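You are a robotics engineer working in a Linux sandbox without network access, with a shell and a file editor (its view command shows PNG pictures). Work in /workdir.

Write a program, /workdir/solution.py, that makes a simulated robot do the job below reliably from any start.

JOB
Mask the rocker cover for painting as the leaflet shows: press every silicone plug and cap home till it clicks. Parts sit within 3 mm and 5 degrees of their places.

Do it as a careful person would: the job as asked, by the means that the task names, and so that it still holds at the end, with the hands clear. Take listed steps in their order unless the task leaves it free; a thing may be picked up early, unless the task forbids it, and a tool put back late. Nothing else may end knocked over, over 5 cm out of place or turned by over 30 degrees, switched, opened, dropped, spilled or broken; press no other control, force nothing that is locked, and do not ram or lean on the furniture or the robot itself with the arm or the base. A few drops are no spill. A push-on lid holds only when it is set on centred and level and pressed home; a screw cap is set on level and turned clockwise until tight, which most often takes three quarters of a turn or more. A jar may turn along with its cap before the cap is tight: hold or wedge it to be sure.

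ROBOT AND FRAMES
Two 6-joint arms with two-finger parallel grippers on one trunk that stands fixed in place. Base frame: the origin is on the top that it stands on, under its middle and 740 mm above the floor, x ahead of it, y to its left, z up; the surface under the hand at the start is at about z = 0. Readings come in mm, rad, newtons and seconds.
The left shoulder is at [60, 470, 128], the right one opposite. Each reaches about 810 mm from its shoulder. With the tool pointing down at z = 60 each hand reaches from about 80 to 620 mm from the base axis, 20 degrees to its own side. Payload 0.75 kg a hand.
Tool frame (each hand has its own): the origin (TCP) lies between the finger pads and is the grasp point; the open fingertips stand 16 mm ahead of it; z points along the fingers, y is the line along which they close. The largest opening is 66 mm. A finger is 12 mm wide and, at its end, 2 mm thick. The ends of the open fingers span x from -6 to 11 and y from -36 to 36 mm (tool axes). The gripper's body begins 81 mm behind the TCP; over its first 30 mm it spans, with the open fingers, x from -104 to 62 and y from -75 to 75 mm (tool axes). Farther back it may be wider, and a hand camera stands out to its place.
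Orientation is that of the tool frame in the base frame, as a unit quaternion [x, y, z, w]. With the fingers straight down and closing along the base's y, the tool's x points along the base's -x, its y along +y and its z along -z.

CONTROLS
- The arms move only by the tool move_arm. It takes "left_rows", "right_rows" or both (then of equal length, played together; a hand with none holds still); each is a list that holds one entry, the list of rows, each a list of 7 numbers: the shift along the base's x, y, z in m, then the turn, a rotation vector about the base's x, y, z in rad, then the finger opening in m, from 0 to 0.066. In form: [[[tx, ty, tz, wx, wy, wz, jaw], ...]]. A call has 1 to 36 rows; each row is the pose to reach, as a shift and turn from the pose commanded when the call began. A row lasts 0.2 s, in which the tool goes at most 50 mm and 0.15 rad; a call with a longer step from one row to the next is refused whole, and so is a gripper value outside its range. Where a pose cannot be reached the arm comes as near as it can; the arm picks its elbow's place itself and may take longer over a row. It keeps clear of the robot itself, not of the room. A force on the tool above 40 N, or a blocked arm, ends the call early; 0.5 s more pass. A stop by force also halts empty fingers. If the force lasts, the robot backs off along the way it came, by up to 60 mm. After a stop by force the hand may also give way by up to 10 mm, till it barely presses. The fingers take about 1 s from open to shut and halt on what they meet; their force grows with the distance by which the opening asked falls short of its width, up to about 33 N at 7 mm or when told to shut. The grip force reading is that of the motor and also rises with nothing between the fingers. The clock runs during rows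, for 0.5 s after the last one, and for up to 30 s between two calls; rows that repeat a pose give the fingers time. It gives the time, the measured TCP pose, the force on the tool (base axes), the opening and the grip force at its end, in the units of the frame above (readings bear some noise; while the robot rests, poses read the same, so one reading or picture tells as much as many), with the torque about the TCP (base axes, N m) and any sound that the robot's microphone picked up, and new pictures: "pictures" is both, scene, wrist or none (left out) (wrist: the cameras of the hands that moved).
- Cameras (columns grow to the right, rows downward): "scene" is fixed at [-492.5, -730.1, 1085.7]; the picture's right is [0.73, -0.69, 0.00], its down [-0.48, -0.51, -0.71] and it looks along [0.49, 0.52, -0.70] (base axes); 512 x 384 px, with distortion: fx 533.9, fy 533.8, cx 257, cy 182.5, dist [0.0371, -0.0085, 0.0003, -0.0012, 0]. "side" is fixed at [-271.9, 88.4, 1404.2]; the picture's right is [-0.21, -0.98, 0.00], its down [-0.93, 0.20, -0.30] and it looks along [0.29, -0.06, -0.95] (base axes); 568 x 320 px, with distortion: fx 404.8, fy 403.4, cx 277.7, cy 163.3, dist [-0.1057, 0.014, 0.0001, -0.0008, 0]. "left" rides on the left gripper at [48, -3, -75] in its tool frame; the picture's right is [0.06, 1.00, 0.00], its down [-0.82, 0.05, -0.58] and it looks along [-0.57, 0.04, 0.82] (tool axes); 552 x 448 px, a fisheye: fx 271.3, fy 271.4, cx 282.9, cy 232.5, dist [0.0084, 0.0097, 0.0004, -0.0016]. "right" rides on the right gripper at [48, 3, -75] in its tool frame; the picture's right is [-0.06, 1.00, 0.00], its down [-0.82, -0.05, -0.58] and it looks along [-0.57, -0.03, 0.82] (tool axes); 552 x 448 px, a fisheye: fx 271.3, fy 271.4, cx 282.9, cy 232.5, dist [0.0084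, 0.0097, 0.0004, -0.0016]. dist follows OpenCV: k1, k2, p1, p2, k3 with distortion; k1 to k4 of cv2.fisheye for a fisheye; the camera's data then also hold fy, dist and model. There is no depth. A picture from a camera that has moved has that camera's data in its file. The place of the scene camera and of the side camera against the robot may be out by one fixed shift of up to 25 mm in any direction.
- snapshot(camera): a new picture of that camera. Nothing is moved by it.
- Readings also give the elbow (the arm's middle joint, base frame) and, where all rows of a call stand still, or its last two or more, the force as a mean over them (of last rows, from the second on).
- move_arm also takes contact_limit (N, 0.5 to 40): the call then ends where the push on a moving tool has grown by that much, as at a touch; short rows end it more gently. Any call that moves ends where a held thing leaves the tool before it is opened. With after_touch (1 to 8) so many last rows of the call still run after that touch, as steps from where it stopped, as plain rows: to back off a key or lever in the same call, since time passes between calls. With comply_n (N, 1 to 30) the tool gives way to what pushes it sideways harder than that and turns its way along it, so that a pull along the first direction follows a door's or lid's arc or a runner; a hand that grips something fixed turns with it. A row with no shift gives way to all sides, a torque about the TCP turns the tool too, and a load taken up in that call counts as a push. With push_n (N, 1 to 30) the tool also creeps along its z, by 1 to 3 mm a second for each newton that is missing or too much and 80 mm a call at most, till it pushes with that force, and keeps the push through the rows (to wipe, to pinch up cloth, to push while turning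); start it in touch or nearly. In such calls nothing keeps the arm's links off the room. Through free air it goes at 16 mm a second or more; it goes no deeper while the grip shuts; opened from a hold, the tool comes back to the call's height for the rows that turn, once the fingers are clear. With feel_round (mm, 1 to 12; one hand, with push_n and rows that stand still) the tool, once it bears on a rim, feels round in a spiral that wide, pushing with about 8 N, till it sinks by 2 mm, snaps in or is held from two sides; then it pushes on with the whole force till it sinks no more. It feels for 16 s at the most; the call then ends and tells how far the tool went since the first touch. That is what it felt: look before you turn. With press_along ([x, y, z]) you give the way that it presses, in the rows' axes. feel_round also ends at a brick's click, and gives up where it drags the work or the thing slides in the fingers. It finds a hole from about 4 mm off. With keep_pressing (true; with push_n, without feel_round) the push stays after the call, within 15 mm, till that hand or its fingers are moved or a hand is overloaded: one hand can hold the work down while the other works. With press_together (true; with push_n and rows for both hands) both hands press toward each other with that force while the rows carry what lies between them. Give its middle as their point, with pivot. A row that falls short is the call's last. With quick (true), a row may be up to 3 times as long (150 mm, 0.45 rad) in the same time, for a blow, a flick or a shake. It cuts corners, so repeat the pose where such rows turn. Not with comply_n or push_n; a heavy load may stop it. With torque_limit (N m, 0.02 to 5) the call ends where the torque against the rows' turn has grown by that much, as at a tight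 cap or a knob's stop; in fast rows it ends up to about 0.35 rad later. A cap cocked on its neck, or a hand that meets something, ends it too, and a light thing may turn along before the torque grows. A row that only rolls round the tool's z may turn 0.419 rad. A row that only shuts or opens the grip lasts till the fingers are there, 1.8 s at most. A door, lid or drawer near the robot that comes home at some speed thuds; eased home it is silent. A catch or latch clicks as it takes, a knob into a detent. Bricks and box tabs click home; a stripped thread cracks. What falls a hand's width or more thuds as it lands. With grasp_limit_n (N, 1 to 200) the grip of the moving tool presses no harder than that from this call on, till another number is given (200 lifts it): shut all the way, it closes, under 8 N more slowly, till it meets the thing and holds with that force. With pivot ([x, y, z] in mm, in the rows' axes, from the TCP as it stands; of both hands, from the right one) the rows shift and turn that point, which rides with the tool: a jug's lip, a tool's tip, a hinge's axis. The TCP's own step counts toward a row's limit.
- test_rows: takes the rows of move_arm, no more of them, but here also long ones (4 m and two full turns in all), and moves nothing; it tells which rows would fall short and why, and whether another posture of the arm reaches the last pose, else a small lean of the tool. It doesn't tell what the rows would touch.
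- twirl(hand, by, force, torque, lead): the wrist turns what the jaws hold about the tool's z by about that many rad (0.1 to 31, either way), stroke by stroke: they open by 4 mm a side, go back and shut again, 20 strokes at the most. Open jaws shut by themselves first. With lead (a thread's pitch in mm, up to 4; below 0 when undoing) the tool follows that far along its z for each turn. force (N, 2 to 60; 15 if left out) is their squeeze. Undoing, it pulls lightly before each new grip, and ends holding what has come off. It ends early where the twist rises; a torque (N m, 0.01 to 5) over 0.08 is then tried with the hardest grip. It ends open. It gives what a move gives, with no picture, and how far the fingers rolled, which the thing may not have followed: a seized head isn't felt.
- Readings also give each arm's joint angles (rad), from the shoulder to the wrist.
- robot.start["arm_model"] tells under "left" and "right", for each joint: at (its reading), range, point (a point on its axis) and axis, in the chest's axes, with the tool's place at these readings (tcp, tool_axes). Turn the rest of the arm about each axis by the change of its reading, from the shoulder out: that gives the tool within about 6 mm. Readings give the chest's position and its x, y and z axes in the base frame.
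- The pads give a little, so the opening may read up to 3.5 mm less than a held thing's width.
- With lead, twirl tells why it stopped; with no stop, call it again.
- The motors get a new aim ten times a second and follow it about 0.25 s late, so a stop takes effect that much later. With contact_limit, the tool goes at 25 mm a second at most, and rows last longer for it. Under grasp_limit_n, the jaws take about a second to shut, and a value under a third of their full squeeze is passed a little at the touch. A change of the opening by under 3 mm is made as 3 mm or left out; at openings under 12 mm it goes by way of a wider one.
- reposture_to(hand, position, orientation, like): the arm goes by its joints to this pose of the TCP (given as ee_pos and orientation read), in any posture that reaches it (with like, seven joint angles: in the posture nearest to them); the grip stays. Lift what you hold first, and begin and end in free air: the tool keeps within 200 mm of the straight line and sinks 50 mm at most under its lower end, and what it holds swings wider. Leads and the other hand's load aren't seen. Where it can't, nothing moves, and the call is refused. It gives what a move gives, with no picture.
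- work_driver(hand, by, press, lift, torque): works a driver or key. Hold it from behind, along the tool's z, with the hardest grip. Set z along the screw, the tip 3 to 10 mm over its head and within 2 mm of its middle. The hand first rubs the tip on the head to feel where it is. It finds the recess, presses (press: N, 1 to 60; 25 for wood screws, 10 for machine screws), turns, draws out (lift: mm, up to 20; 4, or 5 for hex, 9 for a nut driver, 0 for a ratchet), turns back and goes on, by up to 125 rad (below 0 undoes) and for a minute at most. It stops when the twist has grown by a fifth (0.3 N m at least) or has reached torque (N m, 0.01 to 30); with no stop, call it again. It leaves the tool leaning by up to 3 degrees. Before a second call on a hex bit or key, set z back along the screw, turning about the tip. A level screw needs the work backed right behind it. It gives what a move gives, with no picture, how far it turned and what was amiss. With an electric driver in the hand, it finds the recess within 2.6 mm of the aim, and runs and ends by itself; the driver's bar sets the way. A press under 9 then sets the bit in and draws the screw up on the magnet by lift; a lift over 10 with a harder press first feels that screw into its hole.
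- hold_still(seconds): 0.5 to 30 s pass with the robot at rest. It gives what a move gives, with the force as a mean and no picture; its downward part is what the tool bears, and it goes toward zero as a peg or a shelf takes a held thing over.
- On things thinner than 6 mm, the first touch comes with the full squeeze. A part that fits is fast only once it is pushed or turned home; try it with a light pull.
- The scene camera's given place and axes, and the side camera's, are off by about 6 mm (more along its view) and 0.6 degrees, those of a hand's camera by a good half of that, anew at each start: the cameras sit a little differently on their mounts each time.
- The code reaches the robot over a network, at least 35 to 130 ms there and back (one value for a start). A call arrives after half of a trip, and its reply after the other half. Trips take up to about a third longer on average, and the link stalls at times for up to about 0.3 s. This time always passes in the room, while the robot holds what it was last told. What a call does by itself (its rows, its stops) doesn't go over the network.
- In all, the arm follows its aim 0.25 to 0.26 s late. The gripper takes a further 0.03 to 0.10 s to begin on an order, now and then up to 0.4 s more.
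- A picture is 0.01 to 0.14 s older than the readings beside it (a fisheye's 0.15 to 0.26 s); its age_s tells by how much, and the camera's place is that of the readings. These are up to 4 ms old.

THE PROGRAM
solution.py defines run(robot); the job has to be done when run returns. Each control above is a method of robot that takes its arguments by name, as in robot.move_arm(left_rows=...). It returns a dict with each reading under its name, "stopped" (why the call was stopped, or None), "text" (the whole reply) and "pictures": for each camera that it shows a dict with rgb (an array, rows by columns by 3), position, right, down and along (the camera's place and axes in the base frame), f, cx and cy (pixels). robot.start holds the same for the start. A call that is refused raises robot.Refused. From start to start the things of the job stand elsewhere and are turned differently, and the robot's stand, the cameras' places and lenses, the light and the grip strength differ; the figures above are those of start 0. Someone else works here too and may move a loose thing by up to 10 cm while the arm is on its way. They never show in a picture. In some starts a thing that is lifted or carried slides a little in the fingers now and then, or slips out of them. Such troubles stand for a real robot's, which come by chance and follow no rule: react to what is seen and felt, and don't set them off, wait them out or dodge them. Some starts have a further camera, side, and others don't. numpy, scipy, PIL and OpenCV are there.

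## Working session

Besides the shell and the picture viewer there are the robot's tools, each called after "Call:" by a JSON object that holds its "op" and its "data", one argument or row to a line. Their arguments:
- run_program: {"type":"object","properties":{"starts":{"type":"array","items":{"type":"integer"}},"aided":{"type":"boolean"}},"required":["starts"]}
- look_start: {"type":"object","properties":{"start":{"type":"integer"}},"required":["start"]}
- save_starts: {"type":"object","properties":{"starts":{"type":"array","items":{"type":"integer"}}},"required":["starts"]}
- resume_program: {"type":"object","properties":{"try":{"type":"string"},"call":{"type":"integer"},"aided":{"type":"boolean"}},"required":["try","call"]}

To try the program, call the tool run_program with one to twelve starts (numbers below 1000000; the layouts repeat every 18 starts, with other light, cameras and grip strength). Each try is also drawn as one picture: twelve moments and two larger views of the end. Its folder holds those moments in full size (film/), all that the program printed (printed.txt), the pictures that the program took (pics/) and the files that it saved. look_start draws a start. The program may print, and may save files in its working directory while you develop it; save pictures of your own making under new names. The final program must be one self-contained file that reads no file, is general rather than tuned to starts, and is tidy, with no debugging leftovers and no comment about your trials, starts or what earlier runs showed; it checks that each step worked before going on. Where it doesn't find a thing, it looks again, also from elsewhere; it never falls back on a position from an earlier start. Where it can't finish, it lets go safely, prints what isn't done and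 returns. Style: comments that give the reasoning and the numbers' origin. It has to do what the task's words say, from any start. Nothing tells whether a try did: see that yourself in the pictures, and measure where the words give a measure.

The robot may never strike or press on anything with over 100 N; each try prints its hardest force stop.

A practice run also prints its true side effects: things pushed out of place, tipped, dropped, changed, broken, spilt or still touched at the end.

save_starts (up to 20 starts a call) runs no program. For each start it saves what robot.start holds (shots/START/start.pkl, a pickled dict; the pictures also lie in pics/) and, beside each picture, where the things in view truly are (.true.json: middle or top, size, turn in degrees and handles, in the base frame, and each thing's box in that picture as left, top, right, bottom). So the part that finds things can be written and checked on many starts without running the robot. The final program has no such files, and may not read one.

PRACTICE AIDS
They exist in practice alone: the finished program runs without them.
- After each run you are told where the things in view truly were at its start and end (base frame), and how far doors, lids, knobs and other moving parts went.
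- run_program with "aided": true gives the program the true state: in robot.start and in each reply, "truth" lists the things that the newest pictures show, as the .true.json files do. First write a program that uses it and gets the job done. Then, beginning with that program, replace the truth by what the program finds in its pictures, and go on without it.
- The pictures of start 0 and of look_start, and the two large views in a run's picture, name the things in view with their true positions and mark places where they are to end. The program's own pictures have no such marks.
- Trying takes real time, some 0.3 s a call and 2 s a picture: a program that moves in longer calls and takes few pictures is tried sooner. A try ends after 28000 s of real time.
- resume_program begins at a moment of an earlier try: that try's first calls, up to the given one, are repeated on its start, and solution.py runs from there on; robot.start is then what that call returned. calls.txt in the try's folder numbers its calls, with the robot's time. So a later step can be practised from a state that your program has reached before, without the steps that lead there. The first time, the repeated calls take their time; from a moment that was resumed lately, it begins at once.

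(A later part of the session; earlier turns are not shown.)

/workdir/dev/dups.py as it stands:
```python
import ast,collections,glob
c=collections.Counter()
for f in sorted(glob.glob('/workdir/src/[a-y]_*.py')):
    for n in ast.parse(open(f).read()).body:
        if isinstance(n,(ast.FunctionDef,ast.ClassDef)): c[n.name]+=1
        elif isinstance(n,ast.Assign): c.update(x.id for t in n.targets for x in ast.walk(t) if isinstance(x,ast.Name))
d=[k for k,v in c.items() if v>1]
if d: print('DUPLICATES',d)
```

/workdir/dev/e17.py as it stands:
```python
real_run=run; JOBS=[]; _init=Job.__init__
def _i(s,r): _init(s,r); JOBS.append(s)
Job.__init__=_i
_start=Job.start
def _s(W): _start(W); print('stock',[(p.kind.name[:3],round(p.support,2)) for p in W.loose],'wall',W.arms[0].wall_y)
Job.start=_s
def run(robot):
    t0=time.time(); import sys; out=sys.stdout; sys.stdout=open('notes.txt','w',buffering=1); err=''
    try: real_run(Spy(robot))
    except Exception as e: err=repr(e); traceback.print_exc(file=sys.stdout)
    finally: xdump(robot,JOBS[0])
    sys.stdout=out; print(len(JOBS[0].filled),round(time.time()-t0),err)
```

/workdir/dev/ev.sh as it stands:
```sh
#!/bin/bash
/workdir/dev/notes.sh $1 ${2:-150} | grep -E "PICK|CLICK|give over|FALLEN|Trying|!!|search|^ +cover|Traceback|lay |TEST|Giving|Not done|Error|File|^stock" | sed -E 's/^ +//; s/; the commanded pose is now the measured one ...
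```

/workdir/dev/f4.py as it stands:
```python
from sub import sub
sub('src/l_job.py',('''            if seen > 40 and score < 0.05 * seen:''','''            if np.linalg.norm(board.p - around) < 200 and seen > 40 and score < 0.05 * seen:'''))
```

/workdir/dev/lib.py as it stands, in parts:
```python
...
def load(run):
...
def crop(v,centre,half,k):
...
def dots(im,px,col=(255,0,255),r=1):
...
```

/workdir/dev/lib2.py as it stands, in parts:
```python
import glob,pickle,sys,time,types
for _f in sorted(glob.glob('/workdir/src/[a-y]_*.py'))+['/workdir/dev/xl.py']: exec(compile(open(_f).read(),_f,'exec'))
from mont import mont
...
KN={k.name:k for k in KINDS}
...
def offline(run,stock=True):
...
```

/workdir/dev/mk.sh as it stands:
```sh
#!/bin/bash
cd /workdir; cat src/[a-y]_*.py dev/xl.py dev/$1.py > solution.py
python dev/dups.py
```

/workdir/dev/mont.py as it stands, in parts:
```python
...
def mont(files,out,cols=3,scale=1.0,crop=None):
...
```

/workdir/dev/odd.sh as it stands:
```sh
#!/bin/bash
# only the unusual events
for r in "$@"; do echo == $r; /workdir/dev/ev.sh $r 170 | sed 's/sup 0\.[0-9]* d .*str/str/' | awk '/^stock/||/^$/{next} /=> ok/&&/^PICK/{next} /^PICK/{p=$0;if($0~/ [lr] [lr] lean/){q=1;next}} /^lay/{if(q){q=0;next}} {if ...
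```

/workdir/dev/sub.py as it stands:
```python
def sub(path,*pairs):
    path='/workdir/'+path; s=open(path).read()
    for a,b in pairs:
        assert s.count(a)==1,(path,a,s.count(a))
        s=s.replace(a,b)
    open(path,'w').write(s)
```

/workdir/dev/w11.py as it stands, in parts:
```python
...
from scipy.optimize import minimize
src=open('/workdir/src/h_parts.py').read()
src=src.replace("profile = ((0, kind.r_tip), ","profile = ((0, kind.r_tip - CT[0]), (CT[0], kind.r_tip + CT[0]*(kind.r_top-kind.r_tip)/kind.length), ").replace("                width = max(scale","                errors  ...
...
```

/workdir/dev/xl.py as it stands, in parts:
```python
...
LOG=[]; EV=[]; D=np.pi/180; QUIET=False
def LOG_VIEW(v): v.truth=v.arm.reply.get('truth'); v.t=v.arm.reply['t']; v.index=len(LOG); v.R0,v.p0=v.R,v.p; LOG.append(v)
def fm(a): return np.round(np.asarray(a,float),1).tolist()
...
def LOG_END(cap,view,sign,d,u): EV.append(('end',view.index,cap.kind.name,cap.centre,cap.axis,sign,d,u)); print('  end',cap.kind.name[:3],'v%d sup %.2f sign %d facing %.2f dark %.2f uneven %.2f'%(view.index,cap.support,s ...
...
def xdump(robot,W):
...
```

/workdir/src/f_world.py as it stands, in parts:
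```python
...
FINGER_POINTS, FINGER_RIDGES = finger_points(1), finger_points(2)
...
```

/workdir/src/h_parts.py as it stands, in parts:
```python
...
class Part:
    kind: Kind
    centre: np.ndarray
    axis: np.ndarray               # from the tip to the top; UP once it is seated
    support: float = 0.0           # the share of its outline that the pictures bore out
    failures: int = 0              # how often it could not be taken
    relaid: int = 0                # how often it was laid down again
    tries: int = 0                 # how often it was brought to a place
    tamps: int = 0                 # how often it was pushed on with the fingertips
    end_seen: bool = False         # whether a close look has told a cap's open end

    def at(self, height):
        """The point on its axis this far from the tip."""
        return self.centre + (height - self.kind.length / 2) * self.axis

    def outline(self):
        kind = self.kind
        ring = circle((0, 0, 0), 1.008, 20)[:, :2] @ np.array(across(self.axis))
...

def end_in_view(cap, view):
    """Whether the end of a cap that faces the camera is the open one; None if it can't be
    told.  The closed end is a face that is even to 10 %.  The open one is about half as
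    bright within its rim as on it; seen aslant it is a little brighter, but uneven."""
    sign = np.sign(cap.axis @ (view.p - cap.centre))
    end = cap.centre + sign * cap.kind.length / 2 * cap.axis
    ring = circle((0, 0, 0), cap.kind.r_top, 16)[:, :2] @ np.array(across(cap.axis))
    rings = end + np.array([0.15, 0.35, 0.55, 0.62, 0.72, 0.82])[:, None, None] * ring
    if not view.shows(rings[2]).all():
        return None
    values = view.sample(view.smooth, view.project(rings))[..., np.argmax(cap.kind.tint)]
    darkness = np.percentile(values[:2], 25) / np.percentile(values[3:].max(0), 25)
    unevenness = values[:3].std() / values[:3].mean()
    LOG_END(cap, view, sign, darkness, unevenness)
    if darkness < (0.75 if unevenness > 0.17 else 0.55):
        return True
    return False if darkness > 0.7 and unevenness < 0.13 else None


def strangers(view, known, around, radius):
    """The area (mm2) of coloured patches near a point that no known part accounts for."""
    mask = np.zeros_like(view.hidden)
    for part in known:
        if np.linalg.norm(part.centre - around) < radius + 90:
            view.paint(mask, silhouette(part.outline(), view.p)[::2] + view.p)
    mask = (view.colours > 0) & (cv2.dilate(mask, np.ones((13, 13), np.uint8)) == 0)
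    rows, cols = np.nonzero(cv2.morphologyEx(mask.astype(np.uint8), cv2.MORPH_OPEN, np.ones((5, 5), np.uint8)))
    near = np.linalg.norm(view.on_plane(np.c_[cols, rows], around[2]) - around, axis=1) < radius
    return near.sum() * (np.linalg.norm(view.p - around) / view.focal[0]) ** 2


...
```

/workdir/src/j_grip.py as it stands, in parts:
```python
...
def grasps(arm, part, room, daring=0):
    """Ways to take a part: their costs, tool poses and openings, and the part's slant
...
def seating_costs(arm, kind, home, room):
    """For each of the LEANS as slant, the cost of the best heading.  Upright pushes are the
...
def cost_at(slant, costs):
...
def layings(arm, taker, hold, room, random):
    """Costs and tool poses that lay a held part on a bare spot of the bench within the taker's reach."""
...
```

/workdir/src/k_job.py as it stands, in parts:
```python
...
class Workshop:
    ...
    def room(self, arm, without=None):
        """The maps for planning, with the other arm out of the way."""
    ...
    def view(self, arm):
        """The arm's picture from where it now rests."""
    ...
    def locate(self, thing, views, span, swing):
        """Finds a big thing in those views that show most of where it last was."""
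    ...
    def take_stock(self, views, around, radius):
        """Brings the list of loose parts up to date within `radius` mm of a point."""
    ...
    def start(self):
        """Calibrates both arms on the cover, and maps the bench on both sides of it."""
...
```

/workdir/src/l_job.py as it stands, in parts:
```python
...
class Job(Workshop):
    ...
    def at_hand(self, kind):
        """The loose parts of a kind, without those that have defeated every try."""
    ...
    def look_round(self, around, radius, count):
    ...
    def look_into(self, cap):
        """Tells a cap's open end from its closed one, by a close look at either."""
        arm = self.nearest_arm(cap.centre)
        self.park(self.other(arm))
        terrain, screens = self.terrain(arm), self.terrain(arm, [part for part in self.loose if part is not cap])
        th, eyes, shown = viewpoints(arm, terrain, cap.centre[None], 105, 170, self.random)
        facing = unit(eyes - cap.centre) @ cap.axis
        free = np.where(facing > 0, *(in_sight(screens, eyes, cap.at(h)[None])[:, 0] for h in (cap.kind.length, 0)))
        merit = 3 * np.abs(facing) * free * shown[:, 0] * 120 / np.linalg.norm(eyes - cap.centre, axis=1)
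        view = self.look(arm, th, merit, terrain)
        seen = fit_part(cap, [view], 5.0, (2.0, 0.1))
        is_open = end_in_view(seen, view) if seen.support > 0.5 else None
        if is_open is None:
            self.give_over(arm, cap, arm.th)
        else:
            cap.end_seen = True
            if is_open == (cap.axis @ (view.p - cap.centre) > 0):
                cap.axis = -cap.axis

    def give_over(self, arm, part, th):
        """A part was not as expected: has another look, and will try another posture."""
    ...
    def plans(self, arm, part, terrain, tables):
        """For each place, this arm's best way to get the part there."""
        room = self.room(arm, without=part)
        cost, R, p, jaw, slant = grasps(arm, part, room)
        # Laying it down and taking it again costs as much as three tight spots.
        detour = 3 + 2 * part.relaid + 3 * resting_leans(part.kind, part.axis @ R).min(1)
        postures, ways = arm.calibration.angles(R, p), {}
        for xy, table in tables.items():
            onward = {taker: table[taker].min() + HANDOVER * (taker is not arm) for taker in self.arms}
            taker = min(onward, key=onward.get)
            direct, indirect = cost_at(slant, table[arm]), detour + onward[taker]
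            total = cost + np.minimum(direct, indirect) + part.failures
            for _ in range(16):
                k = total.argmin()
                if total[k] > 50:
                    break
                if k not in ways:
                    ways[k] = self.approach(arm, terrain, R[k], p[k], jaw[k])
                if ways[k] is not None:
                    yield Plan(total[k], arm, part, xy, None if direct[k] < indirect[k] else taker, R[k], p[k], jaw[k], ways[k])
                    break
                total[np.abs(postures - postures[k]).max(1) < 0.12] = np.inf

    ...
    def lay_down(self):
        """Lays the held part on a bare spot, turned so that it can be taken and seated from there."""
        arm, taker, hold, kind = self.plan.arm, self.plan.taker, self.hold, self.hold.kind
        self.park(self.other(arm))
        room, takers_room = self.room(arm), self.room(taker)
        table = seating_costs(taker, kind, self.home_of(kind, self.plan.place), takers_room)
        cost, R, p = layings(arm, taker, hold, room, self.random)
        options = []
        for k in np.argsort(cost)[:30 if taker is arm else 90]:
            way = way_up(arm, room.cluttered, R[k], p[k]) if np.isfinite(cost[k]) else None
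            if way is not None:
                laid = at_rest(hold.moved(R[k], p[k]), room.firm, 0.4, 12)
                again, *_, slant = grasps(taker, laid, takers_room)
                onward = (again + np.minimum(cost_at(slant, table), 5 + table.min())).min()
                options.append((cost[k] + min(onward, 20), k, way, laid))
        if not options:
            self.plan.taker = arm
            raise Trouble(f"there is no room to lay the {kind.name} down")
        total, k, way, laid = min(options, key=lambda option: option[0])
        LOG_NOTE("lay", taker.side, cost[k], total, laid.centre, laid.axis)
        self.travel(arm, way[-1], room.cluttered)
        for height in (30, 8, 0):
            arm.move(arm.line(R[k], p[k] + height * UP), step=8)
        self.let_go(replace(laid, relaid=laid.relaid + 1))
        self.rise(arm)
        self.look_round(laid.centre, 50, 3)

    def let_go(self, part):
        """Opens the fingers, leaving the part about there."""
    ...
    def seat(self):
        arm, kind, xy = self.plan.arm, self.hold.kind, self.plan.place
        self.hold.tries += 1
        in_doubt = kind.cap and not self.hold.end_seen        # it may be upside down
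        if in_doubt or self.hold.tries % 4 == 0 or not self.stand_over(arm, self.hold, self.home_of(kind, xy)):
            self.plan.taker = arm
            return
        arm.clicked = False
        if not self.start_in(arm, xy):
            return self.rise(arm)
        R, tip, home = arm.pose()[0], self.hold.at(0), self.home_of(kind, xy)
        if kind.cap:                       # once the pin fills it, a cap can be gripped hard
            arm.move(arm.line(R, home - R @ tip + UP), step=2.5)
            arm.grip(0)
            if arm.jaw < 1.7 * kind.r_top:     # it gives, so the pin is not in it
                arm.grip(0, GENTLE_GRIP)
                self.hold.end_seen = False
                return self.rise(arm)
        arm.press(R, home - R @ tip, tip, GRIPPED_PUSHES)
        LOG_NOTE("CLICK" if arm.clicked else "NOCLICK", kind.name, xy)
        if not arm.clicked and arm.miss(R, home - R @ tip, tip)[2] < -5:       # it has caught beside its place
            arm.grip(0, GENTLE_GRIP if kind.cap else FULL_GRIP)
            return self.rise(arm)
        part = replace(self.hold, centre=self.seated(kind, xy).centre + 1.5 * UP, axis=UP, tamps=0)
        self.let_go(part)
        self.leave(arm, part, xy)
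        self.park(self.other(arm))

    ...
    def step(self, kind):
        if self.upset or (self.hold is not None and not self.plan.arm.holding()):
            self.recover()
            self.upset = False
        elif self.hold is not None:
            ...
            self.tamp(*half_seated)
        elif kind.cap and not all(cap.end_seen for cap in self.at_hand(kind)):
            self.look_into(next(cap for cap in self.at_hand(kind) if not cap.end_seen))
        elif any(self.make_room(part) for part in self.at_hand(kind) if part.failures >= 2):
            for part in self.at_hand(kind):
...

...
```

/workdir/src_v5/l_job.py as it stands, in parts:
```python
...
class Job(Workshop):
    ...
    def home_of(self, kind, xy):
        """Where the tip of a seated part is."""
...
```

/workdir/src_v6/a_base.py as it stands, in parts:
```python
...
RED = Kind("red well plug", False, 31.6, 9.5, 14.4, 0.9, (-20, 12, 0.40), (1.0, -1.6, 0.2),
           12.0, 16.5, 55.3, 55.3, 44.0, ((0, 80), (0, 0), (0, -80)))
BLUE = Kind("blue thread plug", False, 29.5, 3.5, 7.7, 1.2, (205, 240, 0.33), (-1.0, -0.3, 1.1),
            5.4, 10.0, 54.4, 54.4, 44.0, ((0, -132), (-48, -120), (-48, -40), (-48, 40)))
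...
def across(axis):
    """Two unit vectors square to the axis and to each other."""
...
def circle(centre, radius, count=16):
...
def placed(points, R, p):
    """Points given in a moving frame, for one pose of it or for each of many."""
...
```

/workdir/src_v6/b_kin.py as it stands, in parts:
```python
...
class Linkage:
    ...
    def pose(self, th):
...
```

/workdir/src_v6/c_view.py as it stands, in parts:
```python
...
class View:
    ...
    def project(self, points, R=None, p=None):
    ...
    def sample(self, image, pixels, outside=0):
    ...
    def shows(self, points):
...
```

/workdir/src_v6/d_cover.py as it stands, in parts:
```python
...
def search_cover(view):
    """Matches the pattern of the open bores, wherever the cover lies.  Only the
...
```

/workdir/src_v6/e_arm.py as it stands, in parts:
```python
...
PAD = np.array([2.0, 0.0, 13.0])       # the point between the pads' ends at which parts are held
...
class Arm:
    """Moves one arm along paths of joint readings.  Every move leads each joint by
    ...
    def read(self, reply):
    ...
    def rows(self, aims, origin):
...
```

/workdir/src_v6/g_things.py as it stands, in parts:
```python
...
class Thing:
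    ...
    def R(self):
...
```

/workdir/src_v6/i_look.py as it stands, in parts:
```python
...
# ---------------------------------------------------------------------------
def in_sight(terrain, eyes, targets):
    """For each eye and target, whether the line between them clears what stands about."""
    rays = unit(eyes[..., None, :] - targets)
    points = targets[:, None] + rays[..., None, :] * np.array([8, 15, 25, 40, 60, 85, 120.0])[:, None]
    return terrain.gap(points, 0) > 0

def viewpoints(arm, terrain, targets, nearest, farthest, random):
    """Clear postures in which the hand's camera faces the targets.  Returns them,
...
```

View /workdir/v/a.png

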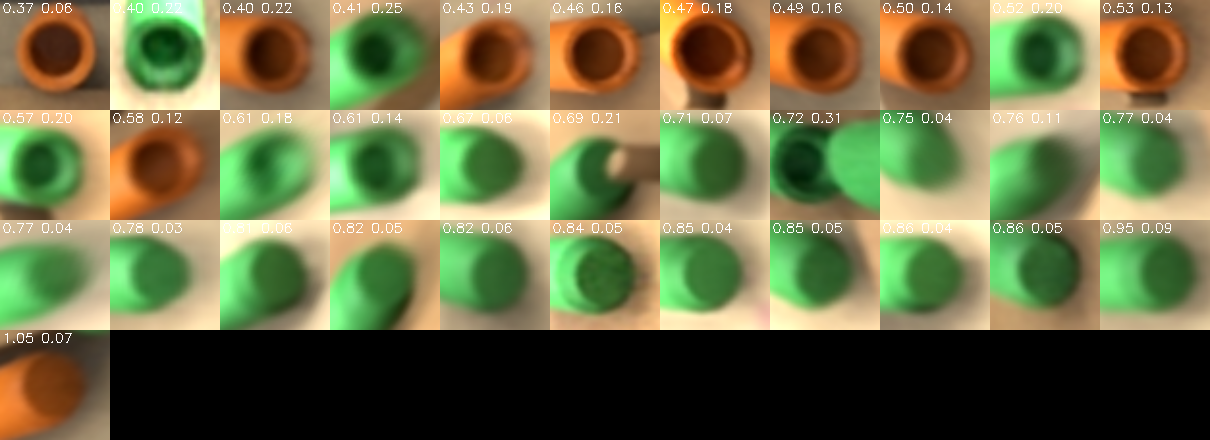

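```bash
cd /workdir/dev; python - <<'EOF'
from sub import sub
s=open('/workdir/src/h_parts.py').read()
a=s.index('def end_in_view'); b=s.index('def strangers')
s=s[:a]+'''def end_in_view(cap, view):
    """Whether the end of a cap that faces the camera is the open one; None if it can't be
    told.  The closed end is a face that is even to 10 %.  The open one is under half as
    bright within its rim as on it; seen aslant it is up to 0.65, but uneven.  The fit
    may be a millimetre off, so the rings that sample it are shifted about by that."""
    sign, plane = np.sign(cap.axis @ (view.p - cap.centre)), np.array(across(cap.axis))
    ends = cap.centre + sign * cap.kind.length / 2 * cap.axis + list(itertools.product(np.linspace(-1.2, 1.2, 5), repeat=2)) @ plane
    rings = np.array([0.15, 0.35, 0.5, 0.62, 0.72, 0.82])[:, None, None] * circle((0, 0, 0), cap.kind.r_top)[:, :2] @ plane
    if not view.shows(ends.mean(0) + rings[2]).all():
        return None
    values = np.array([view.sample(view.smooth, view.project(end + rings))[..., np.argmax(cap.kind.tint)] for end in ends])
    darkness = (np.percentile(values[:, :2], 25, (1, 2)) / np.percentile(values[:, 3:].max(1), 25, 1)).min()
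    unevenness = (values[:, :3].std((1, 2)) / values[:, :3].mean((1, 2))).min()
    LOG_END(cap, view, sign, darkness, unevenness)
    if darkness < (0.65 if unevenness > 0.11 else 0.5):
        return True
    return False if darkness > 0.63 and unevenness < 0.1 else None


'''+s[b:]
open('/workdir/src/h_parts.py','w').write(s)
sub('src/h_parts.py',("""    end_seen: bool = False """,""""    looks: int = 0                 # how often a close look at a cap's end has told nothing
    end_seen: bool = False """[1:]))
sub('src/i_look.py',('''def in_sight(terrain, eyes, targets):''','''def in_sight(terrain, eyes, targets, steps=(8, 15, 25, 40, 60, 85, 120)):'''),
('np.array([8, 15, 25, 40, 60, 85, 120.0])[:, None]','np.array(steps)[:, None]'))
sub('src/l_job.py',
('''        free = np.where(facing > 0, *(in_sight(screens, eyes, cap.at(h)[None])[:, 0] for h in (cap.kind.length, 0)))
''','''        rim = circle((0, 0, 0), 0.6 * cap.kind.r_top, 6)[:, :2] @ np.array(across(cap.axis))
        free = np.where(facing > 0, *(in_sight(screens, eyes, cap.at(h) + rim, np.geomspace(2, 110, 20)).mean(1) ** 3
                                      for h in (cap.kind.length, 0)))
'''),
('''        is_open = end_in_view(seen, view) if seen.support > 0.5 else None
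        if is_open is None:
            self.give_over(arm, cap, arm.th)
        else:
''','''        is_open = end_in_view(seen, view) if seen.support > 0.5 else None
        if is_open is None:
            cap.looks += 1
            arm.setbacks.append(arm.th)
            if seen.support < 0.7:
                self.look_round(cap.centre, 120, 4)
        else:
'''),
('''            direct, indirect = cost_at(slant, table[arm]), detour + onward[taker]
''','''            direct, indirect = cost_at(slant, table[arm]) + 99 * part.in_doubt(), detour + onward[taker]
'''),
('''        self.let_go(replace(laid, relaid=laid.relaid + 1))''','''        self.let_go(replace(laid, relaid=laid.relaid + 1, looks=0))'''),
('''        in_doubt = kind.cap and not self.hold.end_seen        # it may be upside down
        if in_doubt or self.hold.tries''','''        if self.hold.in_doubt() or self.hold.tries'''),
('''        elif kind.cap and not all(cap.end_seen for cap in self.at_hand(kind)):
            self.look_into(next(cap for cap in self.at_hand(kind) if not cap.end_seen))
''','''        elif doubtful := [cap for cap in self.at_hand(kind) if cap.in_doubt() and cap.looks < 3]:
            self.look_into(doubtful[0])
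'''))
sub('src/h_parts.py',('''    def at(self, height):''','''    def in_doubt(self):
        """A cap has the same outline either way round."""
        return self.kind.cap and not self.end_seen

    def at(self, height):'''))
sub('dev/xl.py',("v.R0,v.p0=v.R,v.p; LOG.append(v)","v.R0,v.p0=v.R,v.p; LOG.append(v); [LOG[-12].__dict__.pop(k,0) for k in ('smooth','warmth','colours') if len(LOG)>12]"),
("print(len(JOBS[0].filled),round(time.time()-t0),err)","import resource; print(len(JOBS[0].filled),round(time.time()-t0),err,RSS,'MB')"),
("finally: xdump(robot,JOBS[0])","finally: import resource; RSS=resource.getrusage(0).ru_maxrss//1024; xdump(robot,JOBS[0])"))
EOF
cat > mem1.py <<'EOF'
from lib2 import *
import tracemalloc
tracemalloc.start()
def T(name,f):
    tracemalloc.reset_peak(); b=tracemalloc.get_traced_memory()[0]; t=time.time(); r=f(); print(name,'%d MB %.1fs'%((tracemalloc.get_traced_memory()[1]-b)/1e6,time.time()-t)); return r
W,V=T('offline',lambda:offline('046_start120')); A=W.arms[0]
part=[p for p in W.loose if p.kind is BLUE][1]; room=W.room(A,without=part); part.failures=4
T('grasps',lambda:grasps(A,part,room))
part=[p for p in W.loose if p.kind is RED][1]; room=W.room(A,without=part); part.failures=4
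T('grasps',lambda:grasps(A,part,room))
T('seatc',lambda:seating_costs(A,RED,W.home_of(RED,(0,0)),room))
T('stock',lambda:W.take_stock(V[11:18],np.array([20,300.,15]),300))
T('cover',lambda:W.cover.locate(V[3:6],(110,110),0.5))
T('search',lambda:search_cover(V[3]))
T('views',lambda:viewpoints(A,room.firm,np.array([[0,300,0.]]),190,270,W.random))
hold=Part(RED,PAD+0,np.array([-1.,0,0])); T('lay',lambda:layings(A,A,hold,room,W.random))
EOF
python mem1.py
```

```text
offline 337 MB 21.1s
grasps 156 MB 1.0s
grasps 156 MB 1.3s
seatc 1 MB 0.4s
stock 13 MB 1.9s
cover 96 MB 0.4s
search 1 MB 0.4s
views 29 MB 0.2s
lay 24 MB 0.2sTraceback (most recent call last):
  File "<stdin>", line 63, in <module>
  File "/workdir/dev/sub.py", line 4, in sub
    assert s.count(a)==1,(path,a,s.count(a))
           ^^^^^^^^^^^^^
AssertionError: ('/workdir/dev/xl.py', 'print(len(JOBS[0].filled),round(time.time()-t0),err)', 0)
```

```bash
cd /workdir/dev; python - <<'EOF'
from sub import sub
sub('dev/xl.py',("v.R0,v.p0=v.R,v.p; LOG.append(v)","v.R0,v.p0=v.R,v.p; LOG.append(v); [LOG[-12].__dict__.pop(k,0) for k in ('smooth','warmth','colours') if len(LOG)>40]"))
sub('dev/e17.py',
("print(len(JOBS[0].filled),round(time.time()-t0),err)","print(len(JOBS[0].filled),round(time.time()-t0),err,RSS,'MB')"),
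("finally: xdump(robot,JOBS[0])","finally: import resource; RSS=resource.getrusage(0).ru_maxrss//1024; xdump(robot,JOBS[0])"))
EOF
grep -n "looks\|in_doubt" ../src/*.py | cut -c1-140
cat > q15.py <<'EOF'
from lib2 import *
for run in ('046_start122','045_start119'):
    P,V=load(run)
    for e in P['ev']:
        if e[0]=='end':
            v=V[e[1]]; v.index=e[1]; print(end_in_view(Part(KN[e[2]],e[3],e[4]),v),'%.2f %.2f'%e[6:8])
EOF
python q15.py | paste - - | cut -c1-120; for r in 046_start123 045_start119; do grep -B8 "jaw 0.0" ../runs/$r/notes.txt | grep "PICK"; done
```

```text
../src/a_base.py:108:    """Tool axes of a hand whose camera looks toward `heading`.  With no lean the
../src/h_parts.py:14:    looks: int = 0                 # how often a close look at a cap's end has told nothing
../src/h_parts.py:17:    def in_doubt(self):
../src/l_job.py:81:            cap.looks += 1
../src/l_job.py:123:            direct, indirect = cost_at(slant, table[arm]) + 99 * part.in_doubt(), detour + onward[taker]
../src/l_job.py:215:        self.let_go(replace(laid, relaid=laid.relaid + 1, looks=0))
../src/l_job.py:348:        if self.hold.in_doubt() or self.hold.tries % 4 == 0 or not self.stand_over(arm, self.hold, self.home_of(kind, xy
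../src/l_job.py:458:        elif doubtful := [cap for cap in self.at_hand(kind) if cap.in_doubt() and cap.looks < 3]:
  end ora v103 sup 0.00 sign 1 facing 0.83 dark 1.02 uneven 0.03	False 1.03 0.04
  end ora v104 sup 0.00 sign 1 facing 0.93 dark 1.02 uneven 0.02	False 1.04 0.02
  end gre v130 sup 0.00 sign 1 facing 0.83 dark 0.94 uneven 0.02	False 0.98 0.03
  end gre v131 sup 0.00 sign 1 facing 0.71 dark 0.72 uneven 0.31	None 1.31 0.47
  end gre v136 sup 0.00 sign -1 facing 0.79 dark 0.40 uneven 0.22	True 0.55 0.38
  end gre v137 sup 0.00 sign -1 facing 0.80 dark 0.17 uneven 0.22	True 0.78 0.54
  end gre v142 sup 0.00 sign -1 facing 0.88 dark 0.13 uneven 0.24	True 1.09 0.47
  end gre v147 sup 0.00 sign -1 facing 0.77 dark 0.20 uneven 0.35	True 0.39 0.61
  end gre v148 sup 0.00 sign 1 facing 0.84 dark 0.84 uneven 0.05	False 1.03 0.07
  end ora v110 sup 0.00 sign 1 facing 0.79 dark 1.01 uneven 0.03	False 1.04 0.04
  end ora v111 sup 0.00 sign 1 facing 0.81 dark 1.01 uneven 0.03	False 1.06 0.04
  end gre v140 sup 0.00 sign -1 facing 0.81 dark 0.25 uneven 0.33	True 0.34 0.55
  end gre v141 sup 0.00 sign -1 facing 0.69 dark 0.62 uneven 0.14	True 0.68 0.21
  end gre v142 sup 0.00 sign -1 facing 0.86 dark 0.15 uneven 0.49	True 0.22 0.62
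  end gre v143 sup 0.00 sign 1 facing 0.81 dark 0.71 uneven 0.07	False 0.88 0.13
  end gre v148 sup 0.00 sign 1 facing 0.83 dark 0.82 uneven 0.06	False 0.98 0.11
  end gre v181 sup 0.00 sign -1 facing 0.72 dark 0.51 uneven 0.20	True 0.52 0.29
PICK gre t1407 v149 cost 2.2 [14.7, -346.4, 5.9] az0.00 -> (50, 122) r - lean -35 sup 0.90 d [-0.7, -0.2, 0.2] str 0
PICK gre t1553 v176 cost 4.3 [52.7, -347.1, 5.9] az0.00 -> (4, 134) r r lean -5 sup 0.90 d [0.2, 0.5, -0.3] str 0
```

```bash
cd /workdir/dev; awk '/t1407 /,/CLICK/' ../runs/046_start123/notes.txt | cut -c1-150 | head -22;  awk '/t1553 /,/lay/' ../runs/045_start119/notes.txt | cut -c1-150 | head -22; python - <<'EOF'
from lib2 import *
ims=[]
for run,i,c in (('046_start123',149,(14.7,-346.4,5.9)),('045_start119',176,(52.7,-347.1,5.9))):
    P,V=load(run)
    for k in (i,i+1,i+2):
        v=V[k]; im,f=crop(v,v.project(np.array(c)),70,3); dots(im,f(v.project(np.array([c]))),(255,0,255),2); ims.append(im)
    A=Arm(types.SimpleNamespace(start=P['start']),'right'); A.calibration.__dict__.update({k:v for k,v in P['cal']['right'].items() if k!='linkage'})
    for k,o in P['moves']:
        if V[i].t<o['t']<V[i].t+16 and 'right_rows' in k:
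            A.read(o); R,p=A.pose(); print(o['t'],fm(p+R@PAD-c),o['right_grip_width'],o['right_finger_force'],fm(placed(FINGER_POINTS,R,p)[:,2].min()),fm(R[:,1]),fm(R[:,2]))
mont(ims,'/workdir/v/a.png',3)
EOF
```

```text
PICK gre t1407 v149 cost 2.2 [14.7, -346.4, 5.9] az0.00 -> (50, 122) r - lean -35 sup 0.90 d [-0.7, -0.2, 0.2] str 0
  boards 0/0 10/20 1/3
      miss [1.1, 0.5, -1.5] 0.3
      miss [1.1, 0.5, -1.5] 0.3
      miss [-0.2, -0.4, -0.4] 0.8
      miss [-0.6, -0.7, 0.5] 0.5
    jaw 0.0 16.8
    give over
  boards 0/0 48/83 16/41
  end gre v154 sup 0.88 sign 1 facing 0.78 dark 0.91 uneven 0.05
  costs [[4.5, 4.5, 4.3, 4.3], [3.3, 3.3, 3.1, 3.1], [3.3, 3.3, 3.1, 3.1], [2.9, 3.3, 3.1, 3.1]]
PICK gre t1463 v155 cost 2.9 [-29.5, -376.2, 5.9] az0.00 -> (50, 122) r - lean -35 sup 0.90 d [-0.7, -0.2, 0.4] str 0
  boards 0/0 5/11 0/0
      miss [0.2, 0.3, -0.9] 0.2
      miss [-0.3, -0.3, -0.2] 0.1
    jaw 10.5 20.8
    over right 0.02 2.35 [ 53.93 104.  ] 1.3
  held v156 [(39, 66), (156, 207)] sup [0.51 0.68] tip [3.1, -0.9, 64.4] tilt [1.0, 0.3] chg [-0.0, -0.5, 0.3] [-0.2, -0.3]
      miss [1.9, 1.0, -1.9] 0.3
      miss [1.2, 0.7, 2.9] 0.2
      miss [0.1, -2.2, -3.2] 0.5
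      miss [-1.6, -0.7, -1.3] 0.4
PICK gre t1553 v176 cost 4.3 [52.7, -347.1, 5.9] az0.00 -> (4, 134) r r lean -5 sup 0.90 d [0.2, 0.5, -0.3] str 0
  boards 0/0 8/13 -0/3
      miss [1.9, 1.4, 0.2] 0.3
      miss [1.2, -0.8, 0.4] 0.2
      miss [-1.0, 0.9, 0.6] 0.5
      miss [0.5, -0.3, 0.5] 0.3
      miss [-0.7, 0.3, -0.3] 0.1
    jaw 0.0 20.8
    give over
  boards 0/0 39/66 3/8
  end gre v181 sup 0.89 sign -1 facing 0.72 dark 0.52 uneven 0.29
  costs [[3.9]]
PICK gre t1598 v182 cost 3.9 [-19.2, -385.9, 5.9] az0.00 -> (4, 134) r r lean -40 sup 0.90 d [-0.1, -0.6, -0.0] str 0
  boards 0/0 7/12 0/0
      miss [2.3, 0.4, -0.4] 0.2
      miss [0.6, -0.3, -0.9] 0.1
      miss [-0.2, 0.2, -0.1] 0.3
    jaw 10.5 20.8
    lay right 0.02 1.38 [ 257.69 -384.27    5.95] [ 0.1  -0.99  0.  ]
1408.8 [1.5, 2.1, 73.6] 17.2 0.1 72.7 [-0.7, 0.7, 0.0] [-0.4, -0.4, -0.8]
1410.2 [2.8, 2.4, 73.7] 17.2 0.1 72.7 [-0.7, 0.7, 0.0] [-0.4, -0.4, -0.8]
1412.8 [0.1, 1.2, 26.2] 17.2 0.1 25.3 [-0.7, 0.7, -0.0] [-0.4, -0.4, -0.8]
1414.2 [0.1, 1.2, 26.2] 17.2 0.1 25.3 [-0.7, 0.7, -0.0] [-0.4, -0.4, -0.8]
1415.6 [1.4, 2.1, 25.1] 17.2 0.0 24.2 [-0.7, 0.7, -0.0] [-0.4, -0.4, -0.8]
1418.0 [1.8, 2.4, 4.3] 17.2 0.0 3.3 [-0.7, 0.7, 0.0] [-0.4, -0.4, -0.8]
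1419.7 [1.5, 1.7, 4.8] 0.0 16.3 3.9 [-0.7, 0.7, 0.0] [-0.4, -0.4, -0.8]
1420.9 [1.5, 1.7, 4.8] 17.2 0.2 3.9 [-0.7, 0.7, 0.0] [-0.4, -0.4, -0.8]
1554.2 [-6.6, -1.6, 74.5] 20.7 0.2 75.4 [-0.3, 0.9, -0.0] [-0.1, -0.0, -1.0]
1555.6 [-4.3, 0.1, 61.2] 20.7 0.0 62.2 [-0.3, 1.0, 0.0] [-0.1, -0.0, -1.0]
1558.1 [-7.2, -2.5, 19.6] 20.7 0.1 20.5 [-0.3, 1.0, -0.0] [-0.1, -0.0, -1.0]
1559.5 [-6.5, -0.3, 19.3] 20.7 0.2 20.3 [-0.3, 1.0, 0.0] [-0.1, -0.0, -1.0]
1561.0 [-4.3, -2.0, 19.2] 20.7 0.0 20.2 [-0.3, 1.0, -0.0] [-0.1, -0.0, -1.0]
1562.5 [-5.8, -0.8, 19.3] 20.7 0.0 20.2 [-0.3, 1.0, 0.0] [-0.1, -0.0, -1.0]
1564.9 [-4.6, -1.5, 0.0] 20.7 0.1 1.0 [-0.3, 1.0, -0.0] [-0.1, -0.0, -1.0]
1566.9 [-4.6, -0.9, -0.5] 0.0 11.1 0.5 [-0.3, 1.0, -0.0] [-0.1, -0.0, -1.0]
```

View /workdir/v/a.png

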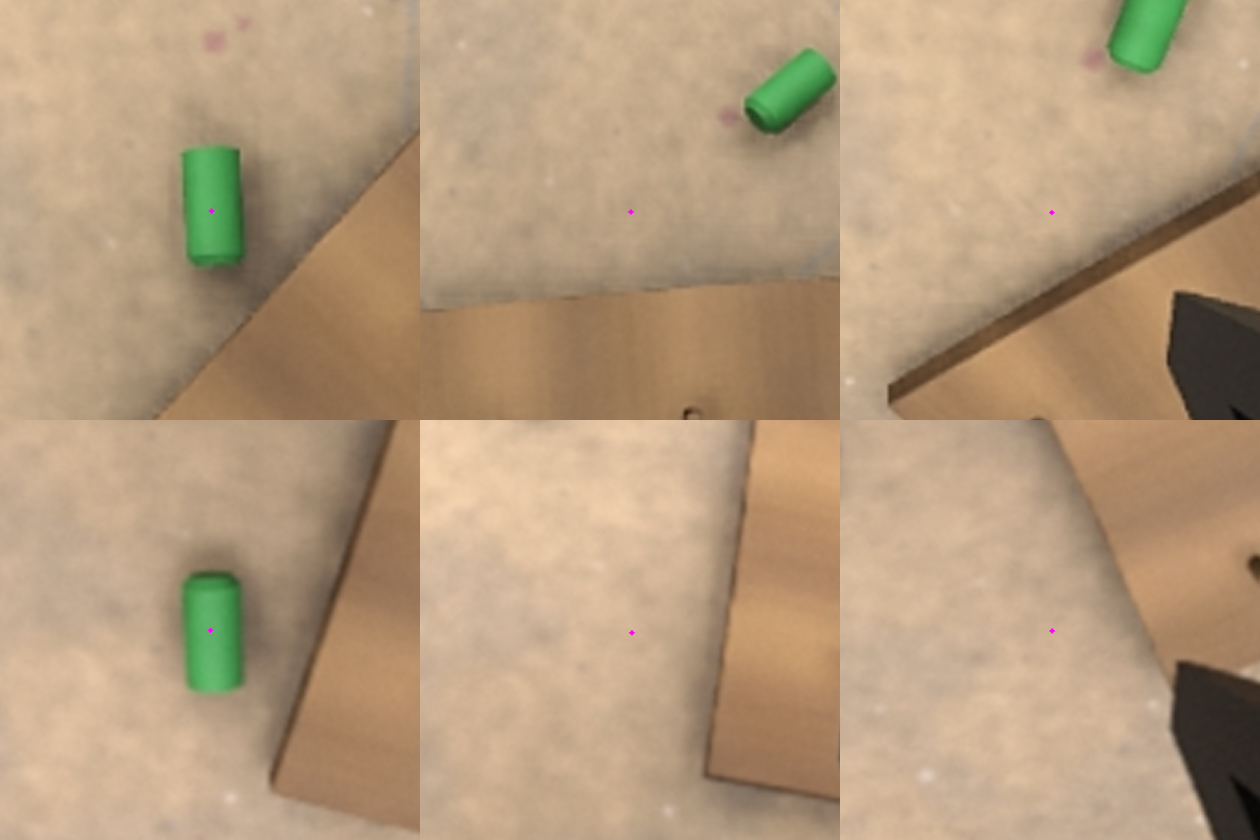

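```bash
cd /workdir; dev/mk.sh e17
```

```text
(no output)
```

Call:
{"op": "run_program", "data": {
  "starts": [125,139,140,127]
}}

```text
start 125: the program ran to its end; ended at 1455 s after 679 calls; force stops 0; side effects: none; picture: runs/047_start125/film.png
truly, at the start (base frame, mm): yellow filler plug middle [216.0, 308.0, 28.0], turned -90.0 degrees; red well plug middle [216.0, 238.0, 28.0], turned -90.0 degrees; red well plug middle [352.0, 301.0, 28.0], turned 166.0 degrees; red well plug middle [279.0, 238.0, 28.0], turned -90.0 degrees; blue thread plug middle [363.0, 358.0, 15.0], turned 84.0 degrees; blue thread plug middle [236.0, 172.0, 6.0], turned -146.0 degrees; blue thread plug middle [204.0, 167.0, 6.0], turned 99.0 degrees; blue thread plug middle [311.0, 389.0, 6.0], turned 96.0 degrees; orange stub cap middle [298.0, -216.0, 21.0], turned -173.0 degrees; orange stub cap middle [421.0, -291.0, 9.0], turned 8.0 degrees; green stud cap middle [281.0, -344.0, 13.0], turned -89.0 degrees; green stud cap middle [346.0, -263.0, 18.0], turned -26.0 degrees; green stud cap middle [216.0, -192.0, 6.0], turned 56.0 degrees; green stud cap middle [194.0, -195.0, 6.0], turned 57.0 degrees; masking leaflet middle [524.0, -44.0, 133.0], turned -93.0 degrees; rocker cover middle [270.0, -10.0, 34.0], turned -90.0 degrees
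truly, at the end (base frame, mm): yellow filler plug middle [226.0, 111.0, 60.0], turned 35.0 degrees; red well plug middle [270.0, -89.0, 60.0], turned 146.0 degrees; red well plug middle [270.0, -9.0, 60.0], turned 143.0 degrees; red well plug middle [270.0, 71.0, 60.0], turned 32.0 degrees; blue thread plug middle [270.0, -141.0, 59.0], turned 117.0 degrees; blue thread plug middle [222.0, -129.0, 59.0], turned -86.0 degrees; blue thread plug middle [222.0, -49.0, 59.0], turned -169.0 degrees; blue thread plug middle [222.0, 31.0, 59.0], turned -82.0 degrees; orange stub cap middle [318.0, -94.0, 60.0], turned -59.0 degrees; orange stub cap middle [318.0, -139.0, 60.0], turned -130.0 degrees; green stud cap middle [318.0, -44.0, 59.0], turned -150.0 degrees; green stud cap middle [318.0, 36.0, 59.0], turned -22.0 degrees; green stud cap middle [320.0, 113.0, 59.0], turned 129.0 degrees; green stud cap middle [274.0, 125.0, 59.0], turned 164.0 degrees; plug board middle [273.0, 271.0, 10.0], turned -90.0 degrees; cap board middle [269.0, -275.0, 11.0], turned -90.0 degrees
14 685  645 MB

start 139: the program ran to its end; ended at 1592 s after 730 calls; force stops 0; side effects: none; picture: runs/047_start139/film.png
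truly, at the start (base frame, mm): yellow filler plug middle [266.0, 358.0, 28.0], turned -90.0 degrees; red well plug middle [349.0, 334.0, 28.0], turned -15.0 degrees; red well plug middle [299.0, 228.0, 14.0], turned -120.0 degrees; red well plug middle [412.0, 364.0, 28.0], turned 26.0 degrees; blue thread plug middle [318.0, 422.0, 6.0], turned -54.0 degrees; blue thread plug middle [275.0, 406.0, 6.0], turned 123.0 degrees; blue thread plug middle [224.0, 381.0, 6.0], turned 159.0 degrees; blue thread plug middle [362.0, 231.0, 6.0], turned -61.0 degrees; orange stub cap middle [418.0, -192.0, 9.0], turned -2.0 degrees; orange stub cap middle [259.0, -259.0, 21.0], turned 93.0 degrees; green stud cap middle [441.0, -272.0, 6.0], turned 80.0 degrees; green stud cap middle [376.0, -207.0, 18.0], turned 43.0 degrees; green stud cap middle [335.0, -293.0, 6.0], turned -107.0 degrees; green stud cap middle [272.0, -152.0, 6.0], turned 104.0 degrees; rocker cover middle [320.0, 40.0, 34.0], turned -90.0 degrees; plug board middle [324.0, 320.0, 10.0], turned -90.0 degrees
truly, at the end (base frame, mm): yellow filler plug middle [276.0, 161.0, 60.0], turned 16.0 degrees; red well plug middle [320.0, 41.0, 60.0], turned 35.0 degrees; red well plug middle [320.0, -39.0, 60.0], turned -53.0 degrees; red well plug middle [320.0, 121.0, 60.0], turned 116.0 degrees; blue thread plug middle [320.0, -91.0, 59.0], turned 161.0 degrees; blue thread plug middle [272.0, 81.0, 59.0], turned 8.0 degrees; blue thread plug middle [272.0, 1.0, 59.0], turned 95.0 degrees; blue thread plug middle [272.0, -79.0, 59.0], turned -50.0 degrees; orange stub cap middle [368.0, -44.0, 60.0], turned -55.0 degrees; orange stub cap middle [368.0, -89.0, 60.0], turned -101.0 degrees; green stud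 cap middle [368.0, 6.0, 59.0], turned 3.0 degrees; green stud cap middle [368.0, 86.0, 59.0], turned -170.0 degrees; green stud cap middle [370.0, 163.0, 59.0], turned -39.0 degrees; green stud cap middle [324.0, 175.0, 59.0], turned -74.0 degrees; plug board middle [324.0, 320.0, 10.0], turned -90.0 degrees; cap board middle [323.0, -225.0, 11.0], turned -87.0 degrees
14 775  644 MB

start 140: the program ran to its end; ended at 1526 s after 731 calls; force stops 0; side effects: none; picture: runs/047_start140/film.png
truly, at the start (base frame, mm): yellow filler plug middle [206.0, 275.0, 28.0], turned 85.0 degrees; red well plug middle [358.0, 237.0, 28.0], turned 107.0 degrees; red well plug middle [309.0, 299.0, 28.0], turned 86.0 degrees; red well plug middle [289.0, 211.0, 28.0], turned -145.0 degrees; blue thread plug middle [378.0, 355.0, 6.0], turned 53.0 degrees; blue thread plug middle [326.0, 359.0, 6.0], turned 76.0 degrees; blue thread plug middle [259.0, 262.0, 18.0], turned -64.0 degrees; blue thread plug middle [196.0, 361.0, 6.0], turned 103.0 degrees; orange stub cap middle [184.0, -323.0, 21.0], turned -32.0 degrees; orange stub cap middle [245.0, -293.0, 21.0], turned 18.0 degrees; green stud cap middle [329.0, -291.0, 18.0], turned 91.0 degrees; green stud cap middle [335.0, -322.0, 18.0], turned 132.0 degrees; green stud cap middle [205.0, -204.0, 6.0], turned 91.0 degrees; green stud cap middle [189.0, -243.0, 18.0], turned 129.0 degrees; plug board middle [274.0, 270.0, 10.0], turned -90.0 degrees; rocker cover middle [270.0, -10.0, 34.0], turned -90.0 degrees
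truly, at the end (base frame, mm): yellow filler plug middle [226.0, 111.0, 60.0], turned -143.0 degrees; red well plug middle [270.0, -89.0, 60.0], turned 133.0 degrees; red well plug middle [270.0, -9.0, 60.0], turned 64.0 degrees; red well plug middle [270.0, 71.0, 60.0], turned -38.0 degrees; blue thread plug middle [269.0, -141.0, 59.0], turned 102.0 degrees; blue thread plug middle [222.0, -49.0, 59.0], turned -176.0 degrees; blue thread plug middle [221.0, -129.0, 59.0], turned 96.0 degrees; blue thread plug middle [222.0, 31.0, 59.0], turned -163.0 degrees; orange stub cap middle [317.0, -139.0, 60.0], turned -67.0 degrees; orange stub cap middle [318.0, -94.0, 60.0], turned -109.0 degrees; green stud cap middle [318.0, 36.0, 59.0], turned -38.0 degrees; green stud cap middle [320.0, 113.0, 59.0], turned -77.0 degrees; green stud cap middle [274.0, 125.0, 59.0], turned 36.0 degrees; green stud cap middle [318.0, -44.0, 59.0], turned -41.0 degrees; plug board middle [274.0, 270.0, 10.0], turned -90.0 degrees; cap board middle [254.0, -284.0, 11.0], turned -97.0 degrees
14 706  665 MB

start 127: the program ran to its end; ended at 1694 s after 827 calls; force stops 0; side effects: none; picture: runs/047_start127/film.png
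truly, at the start (base frame, mm): yellow filler plug middle [53.0, 330.0, 16.0], turned -87.0 degrees; red well plug middle [95.0, 225.0, 28.0], turned -88.0 degrees; red well plug middle [179.0, 308.0, 28.0], turned -90.0 degrees; red well plug middle [285.0, 325.0, 12.0], turned -53.0 degrees; blue thread plug middle [291.0, 265.0, 6.0], turned 138.0 degrees; blue thread plug middle [171.0, 187.0, 12.0], turned -112.0 degrees; blue thread plug middle [203.0, 268.0, 18.0], turned 124.0 degrees; blue thread plug middle [270.0, 221.0, 14.0], turned 3.0 degrees; orange stub cap middle [123.0, -316.0, 21.0], turned -121.0 degrees; orange stub cap middle [235.0, -192.0, 9.0], turned -101.0 degrees; green stud cap middle [157.0, -305.0, 18.0], turned 99.0 degrees; green stud cap middle [193.0, -332.0, 18.0], turned 164.0 degrees; green stud cap middle [182.0, -199.0, 6.0], turned 93.0 degrees; green stud cap middle [204.0, -265.0, 18.0], turned 180.0 degrees; plug board middle [174.0, 270.0, 10.0], turned -90.0 degrees; masking leaflet middle [429.0, 37.0, 133.0], turned -93.0 degrees
truly, at the end (base frame, mm): yellow filler plug middle [126.0, 110.0, 60.0], turned 9.0 degrees; red well plug middle [170.0, -10.0, 60.0], turned -46.0 degrees; red well plug middle [170.0, 70.0, 60.0], turned -62.0 degrees; red well plug middle [170.0, -90.0, 60.0], turned -140.0 degrees; blue thread plug middle [170.0, -142.0, 59.0], turned -59.0 degrees; blue thread plug middle [122.0, 30.0, 59.0], turned 144.0 degrees; blue thread plug middle [122.0, -130.0, 59.0], turned 69.0 degrees; blue thread plug middle [122.0, -50.0, 59.0], turned 39.0 degrees; orange stub cap middle [218.0, -95.0, 60.0], turned -7.0 degrees; orange stub cap middle [218.0, -140.0, 60.0], turned 114.0 degrees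; green stud cap middle [174.0, 124.0, 59.0], turned -103.0 degrees; green stud cap middle [220.0, 112.0, 59.0], turned -83.0 degrees; green stud cap middle [218.0, 35.0, 59.0], turned 147.0 degrees; green stud cap middle [218.0, -45.0, 59.0], turned -80.0 degrees; plug board middle [173.0, 273.0, 10.0], turned -90.0 degrees; cap board middle [159.0, -283.0, 11.0], turned -90.0 degrees
14 834  682 MB
```

```bash
cd /workdir; dev/odd.sh 047_start125 047_start139 047_start140 047_start127 | cut -c1-110; ls shots | head -30 | tr '\n' ' '; python - <<'EOF'
import json,glob,numpy as np
f=sorted(glob.glob('/workdir/shots/*/pics/*scene.true.json')+glob.glob('/workdir/shots/*/*scene.true.json')); print(len(f)); print(open(f[0]).read()[:500])
EOF
```

```text
== 047_start125
== 047_start139
== 047_start140
PICK yel t135 v29 cost 0.1 [-64.2,285.3,27.8] az1.00 -> (-44,120) l - lean 15 str 0
cover follows [0.19 3.71 0.  ] 0.01 => ok
PICK red t193 v34 cost 0.1 [18.6,221.2,27.8] az1.00 -> (0,80) l - lean 15 str 0
cover follows [-0.88  0.44  0.  ] 0.01 => ok
PICK blu t493 v60 cost 0.6 [170.6,402.9,5.8] az0.14 -> (0,-132) l - lean -40 str 0
NOCLICK blue [   0. -132.]
TAMP CLICK blue [   0. -132.] 1.0 [ 0.59  0.27 -0.32]
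PICK ora t959 v106 cost 0.7 [-25.4,-283.1,21.2] az0.00 -> (48,-85) r - lean -45 str 0
give over
== 047_start127
PICK blu t484 v56 cost 0.6 [93.2,397.7,5.8] az0.14 -> (0,-132) l - lean -40 str 0
NOCLICK blue [   0. -132.]
TAMP CLICK blue [   0. -132.] 1.0 [-0.1  -0.33 -0.08]
0 1 10 11 12 13 14 15 16 17 2 3 4 5 6 7 8 9 18
{"time_s": 0.0, "things": [{"name": "yellow filler plug", "centre": [85.0, 337.0, 28.0], "size": [37.0, 37.0, 32.0], "yaw": 65.0, "tilt": 0, "foot_top_z": [12.0, 44.0]}, {"name": "red well plug", "centre": [139.0, 182.0, 12.0], "size": [29.0, 29.0, 32.0], "yaw": 165.0, "tilt": 82, "foot_top_z": [-8.0, 32.0], "box": [188, 182, 200, 193]}, {"name": "red well plug", "centre": [165.0, 347.0, 28.0], "size": [29.0, 29.0, 32.0], "yaw": -156.0, "tilt": 0, "foot_top_z": [12.0, 44.0], "box": [160, 145, 17
```

```bash
cd /workdir/dev; cat > s1.py <<'EOF'
import json,glob,numpy as np,cv2
im=np.full((1000,1100,3),255,np.uint8); col=dict(yel=(0,200,230),red=(0,0,220),blu=(220,80,0),ora=(0,130,255),gre=(0,160,0))
f=lambda x,y:(int(550-y),int(500-x)); rows=[]
for s in range(18):
    T={}
    for fn in glob.glob(f'/workdir/shots/{s}/pics/*.true.json'):
        for t in json.load(open(fn))['things']: T[t['name'],tuple(t['centre'])]=t
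    c=[t for t in T.values() if t['name']=='rocker cover'][0]['centre']
    for t in T.values():
        if t['name'][:3] in col and 'board' not in t['name']:
            x,y,z=np.array(t['centre'])-[c[0],c[1],0]; rows.append((s,t['name'][:3],x,y,z,c[0],c[1])); cv2.circle(im,f(x,y),5,col[t['name'][:3]],-1 if z<13 else 1)
    for sy in(470,-470): cv2.circle(im,f(60-c[0],sy-c[1]),103,(150,150,150),1)
cv2.rectangle(im,f(86,170),f(-86,-170),(0,0,0)); cv2.rectangle(im,f(94,355),f(-86,205),(0,0,0)); cv2.rectangle(im,f(85,-205),f(-85,-325),(0,0,0))
cv2.imwrite('/workdir/v/a.png',im[250:800]); import pickle; pickle.dump(rows,open('scatter.pkl','wb')); print(len(rows))
EOF
python s1.py
```

```text
Traceback (most recent call last):
  File "/workdir/dev/s1.py", line 8, in <module>
    c=[t for t in T.values() if t['name']=='rocker cover'][0]['centre']
      ~~~~~~~~~~~~~~~~~~~~~~~~~~~~~~~~~~~~~~~~~~~~~~~~~~~~^^^
IndexError: list index out of range
```

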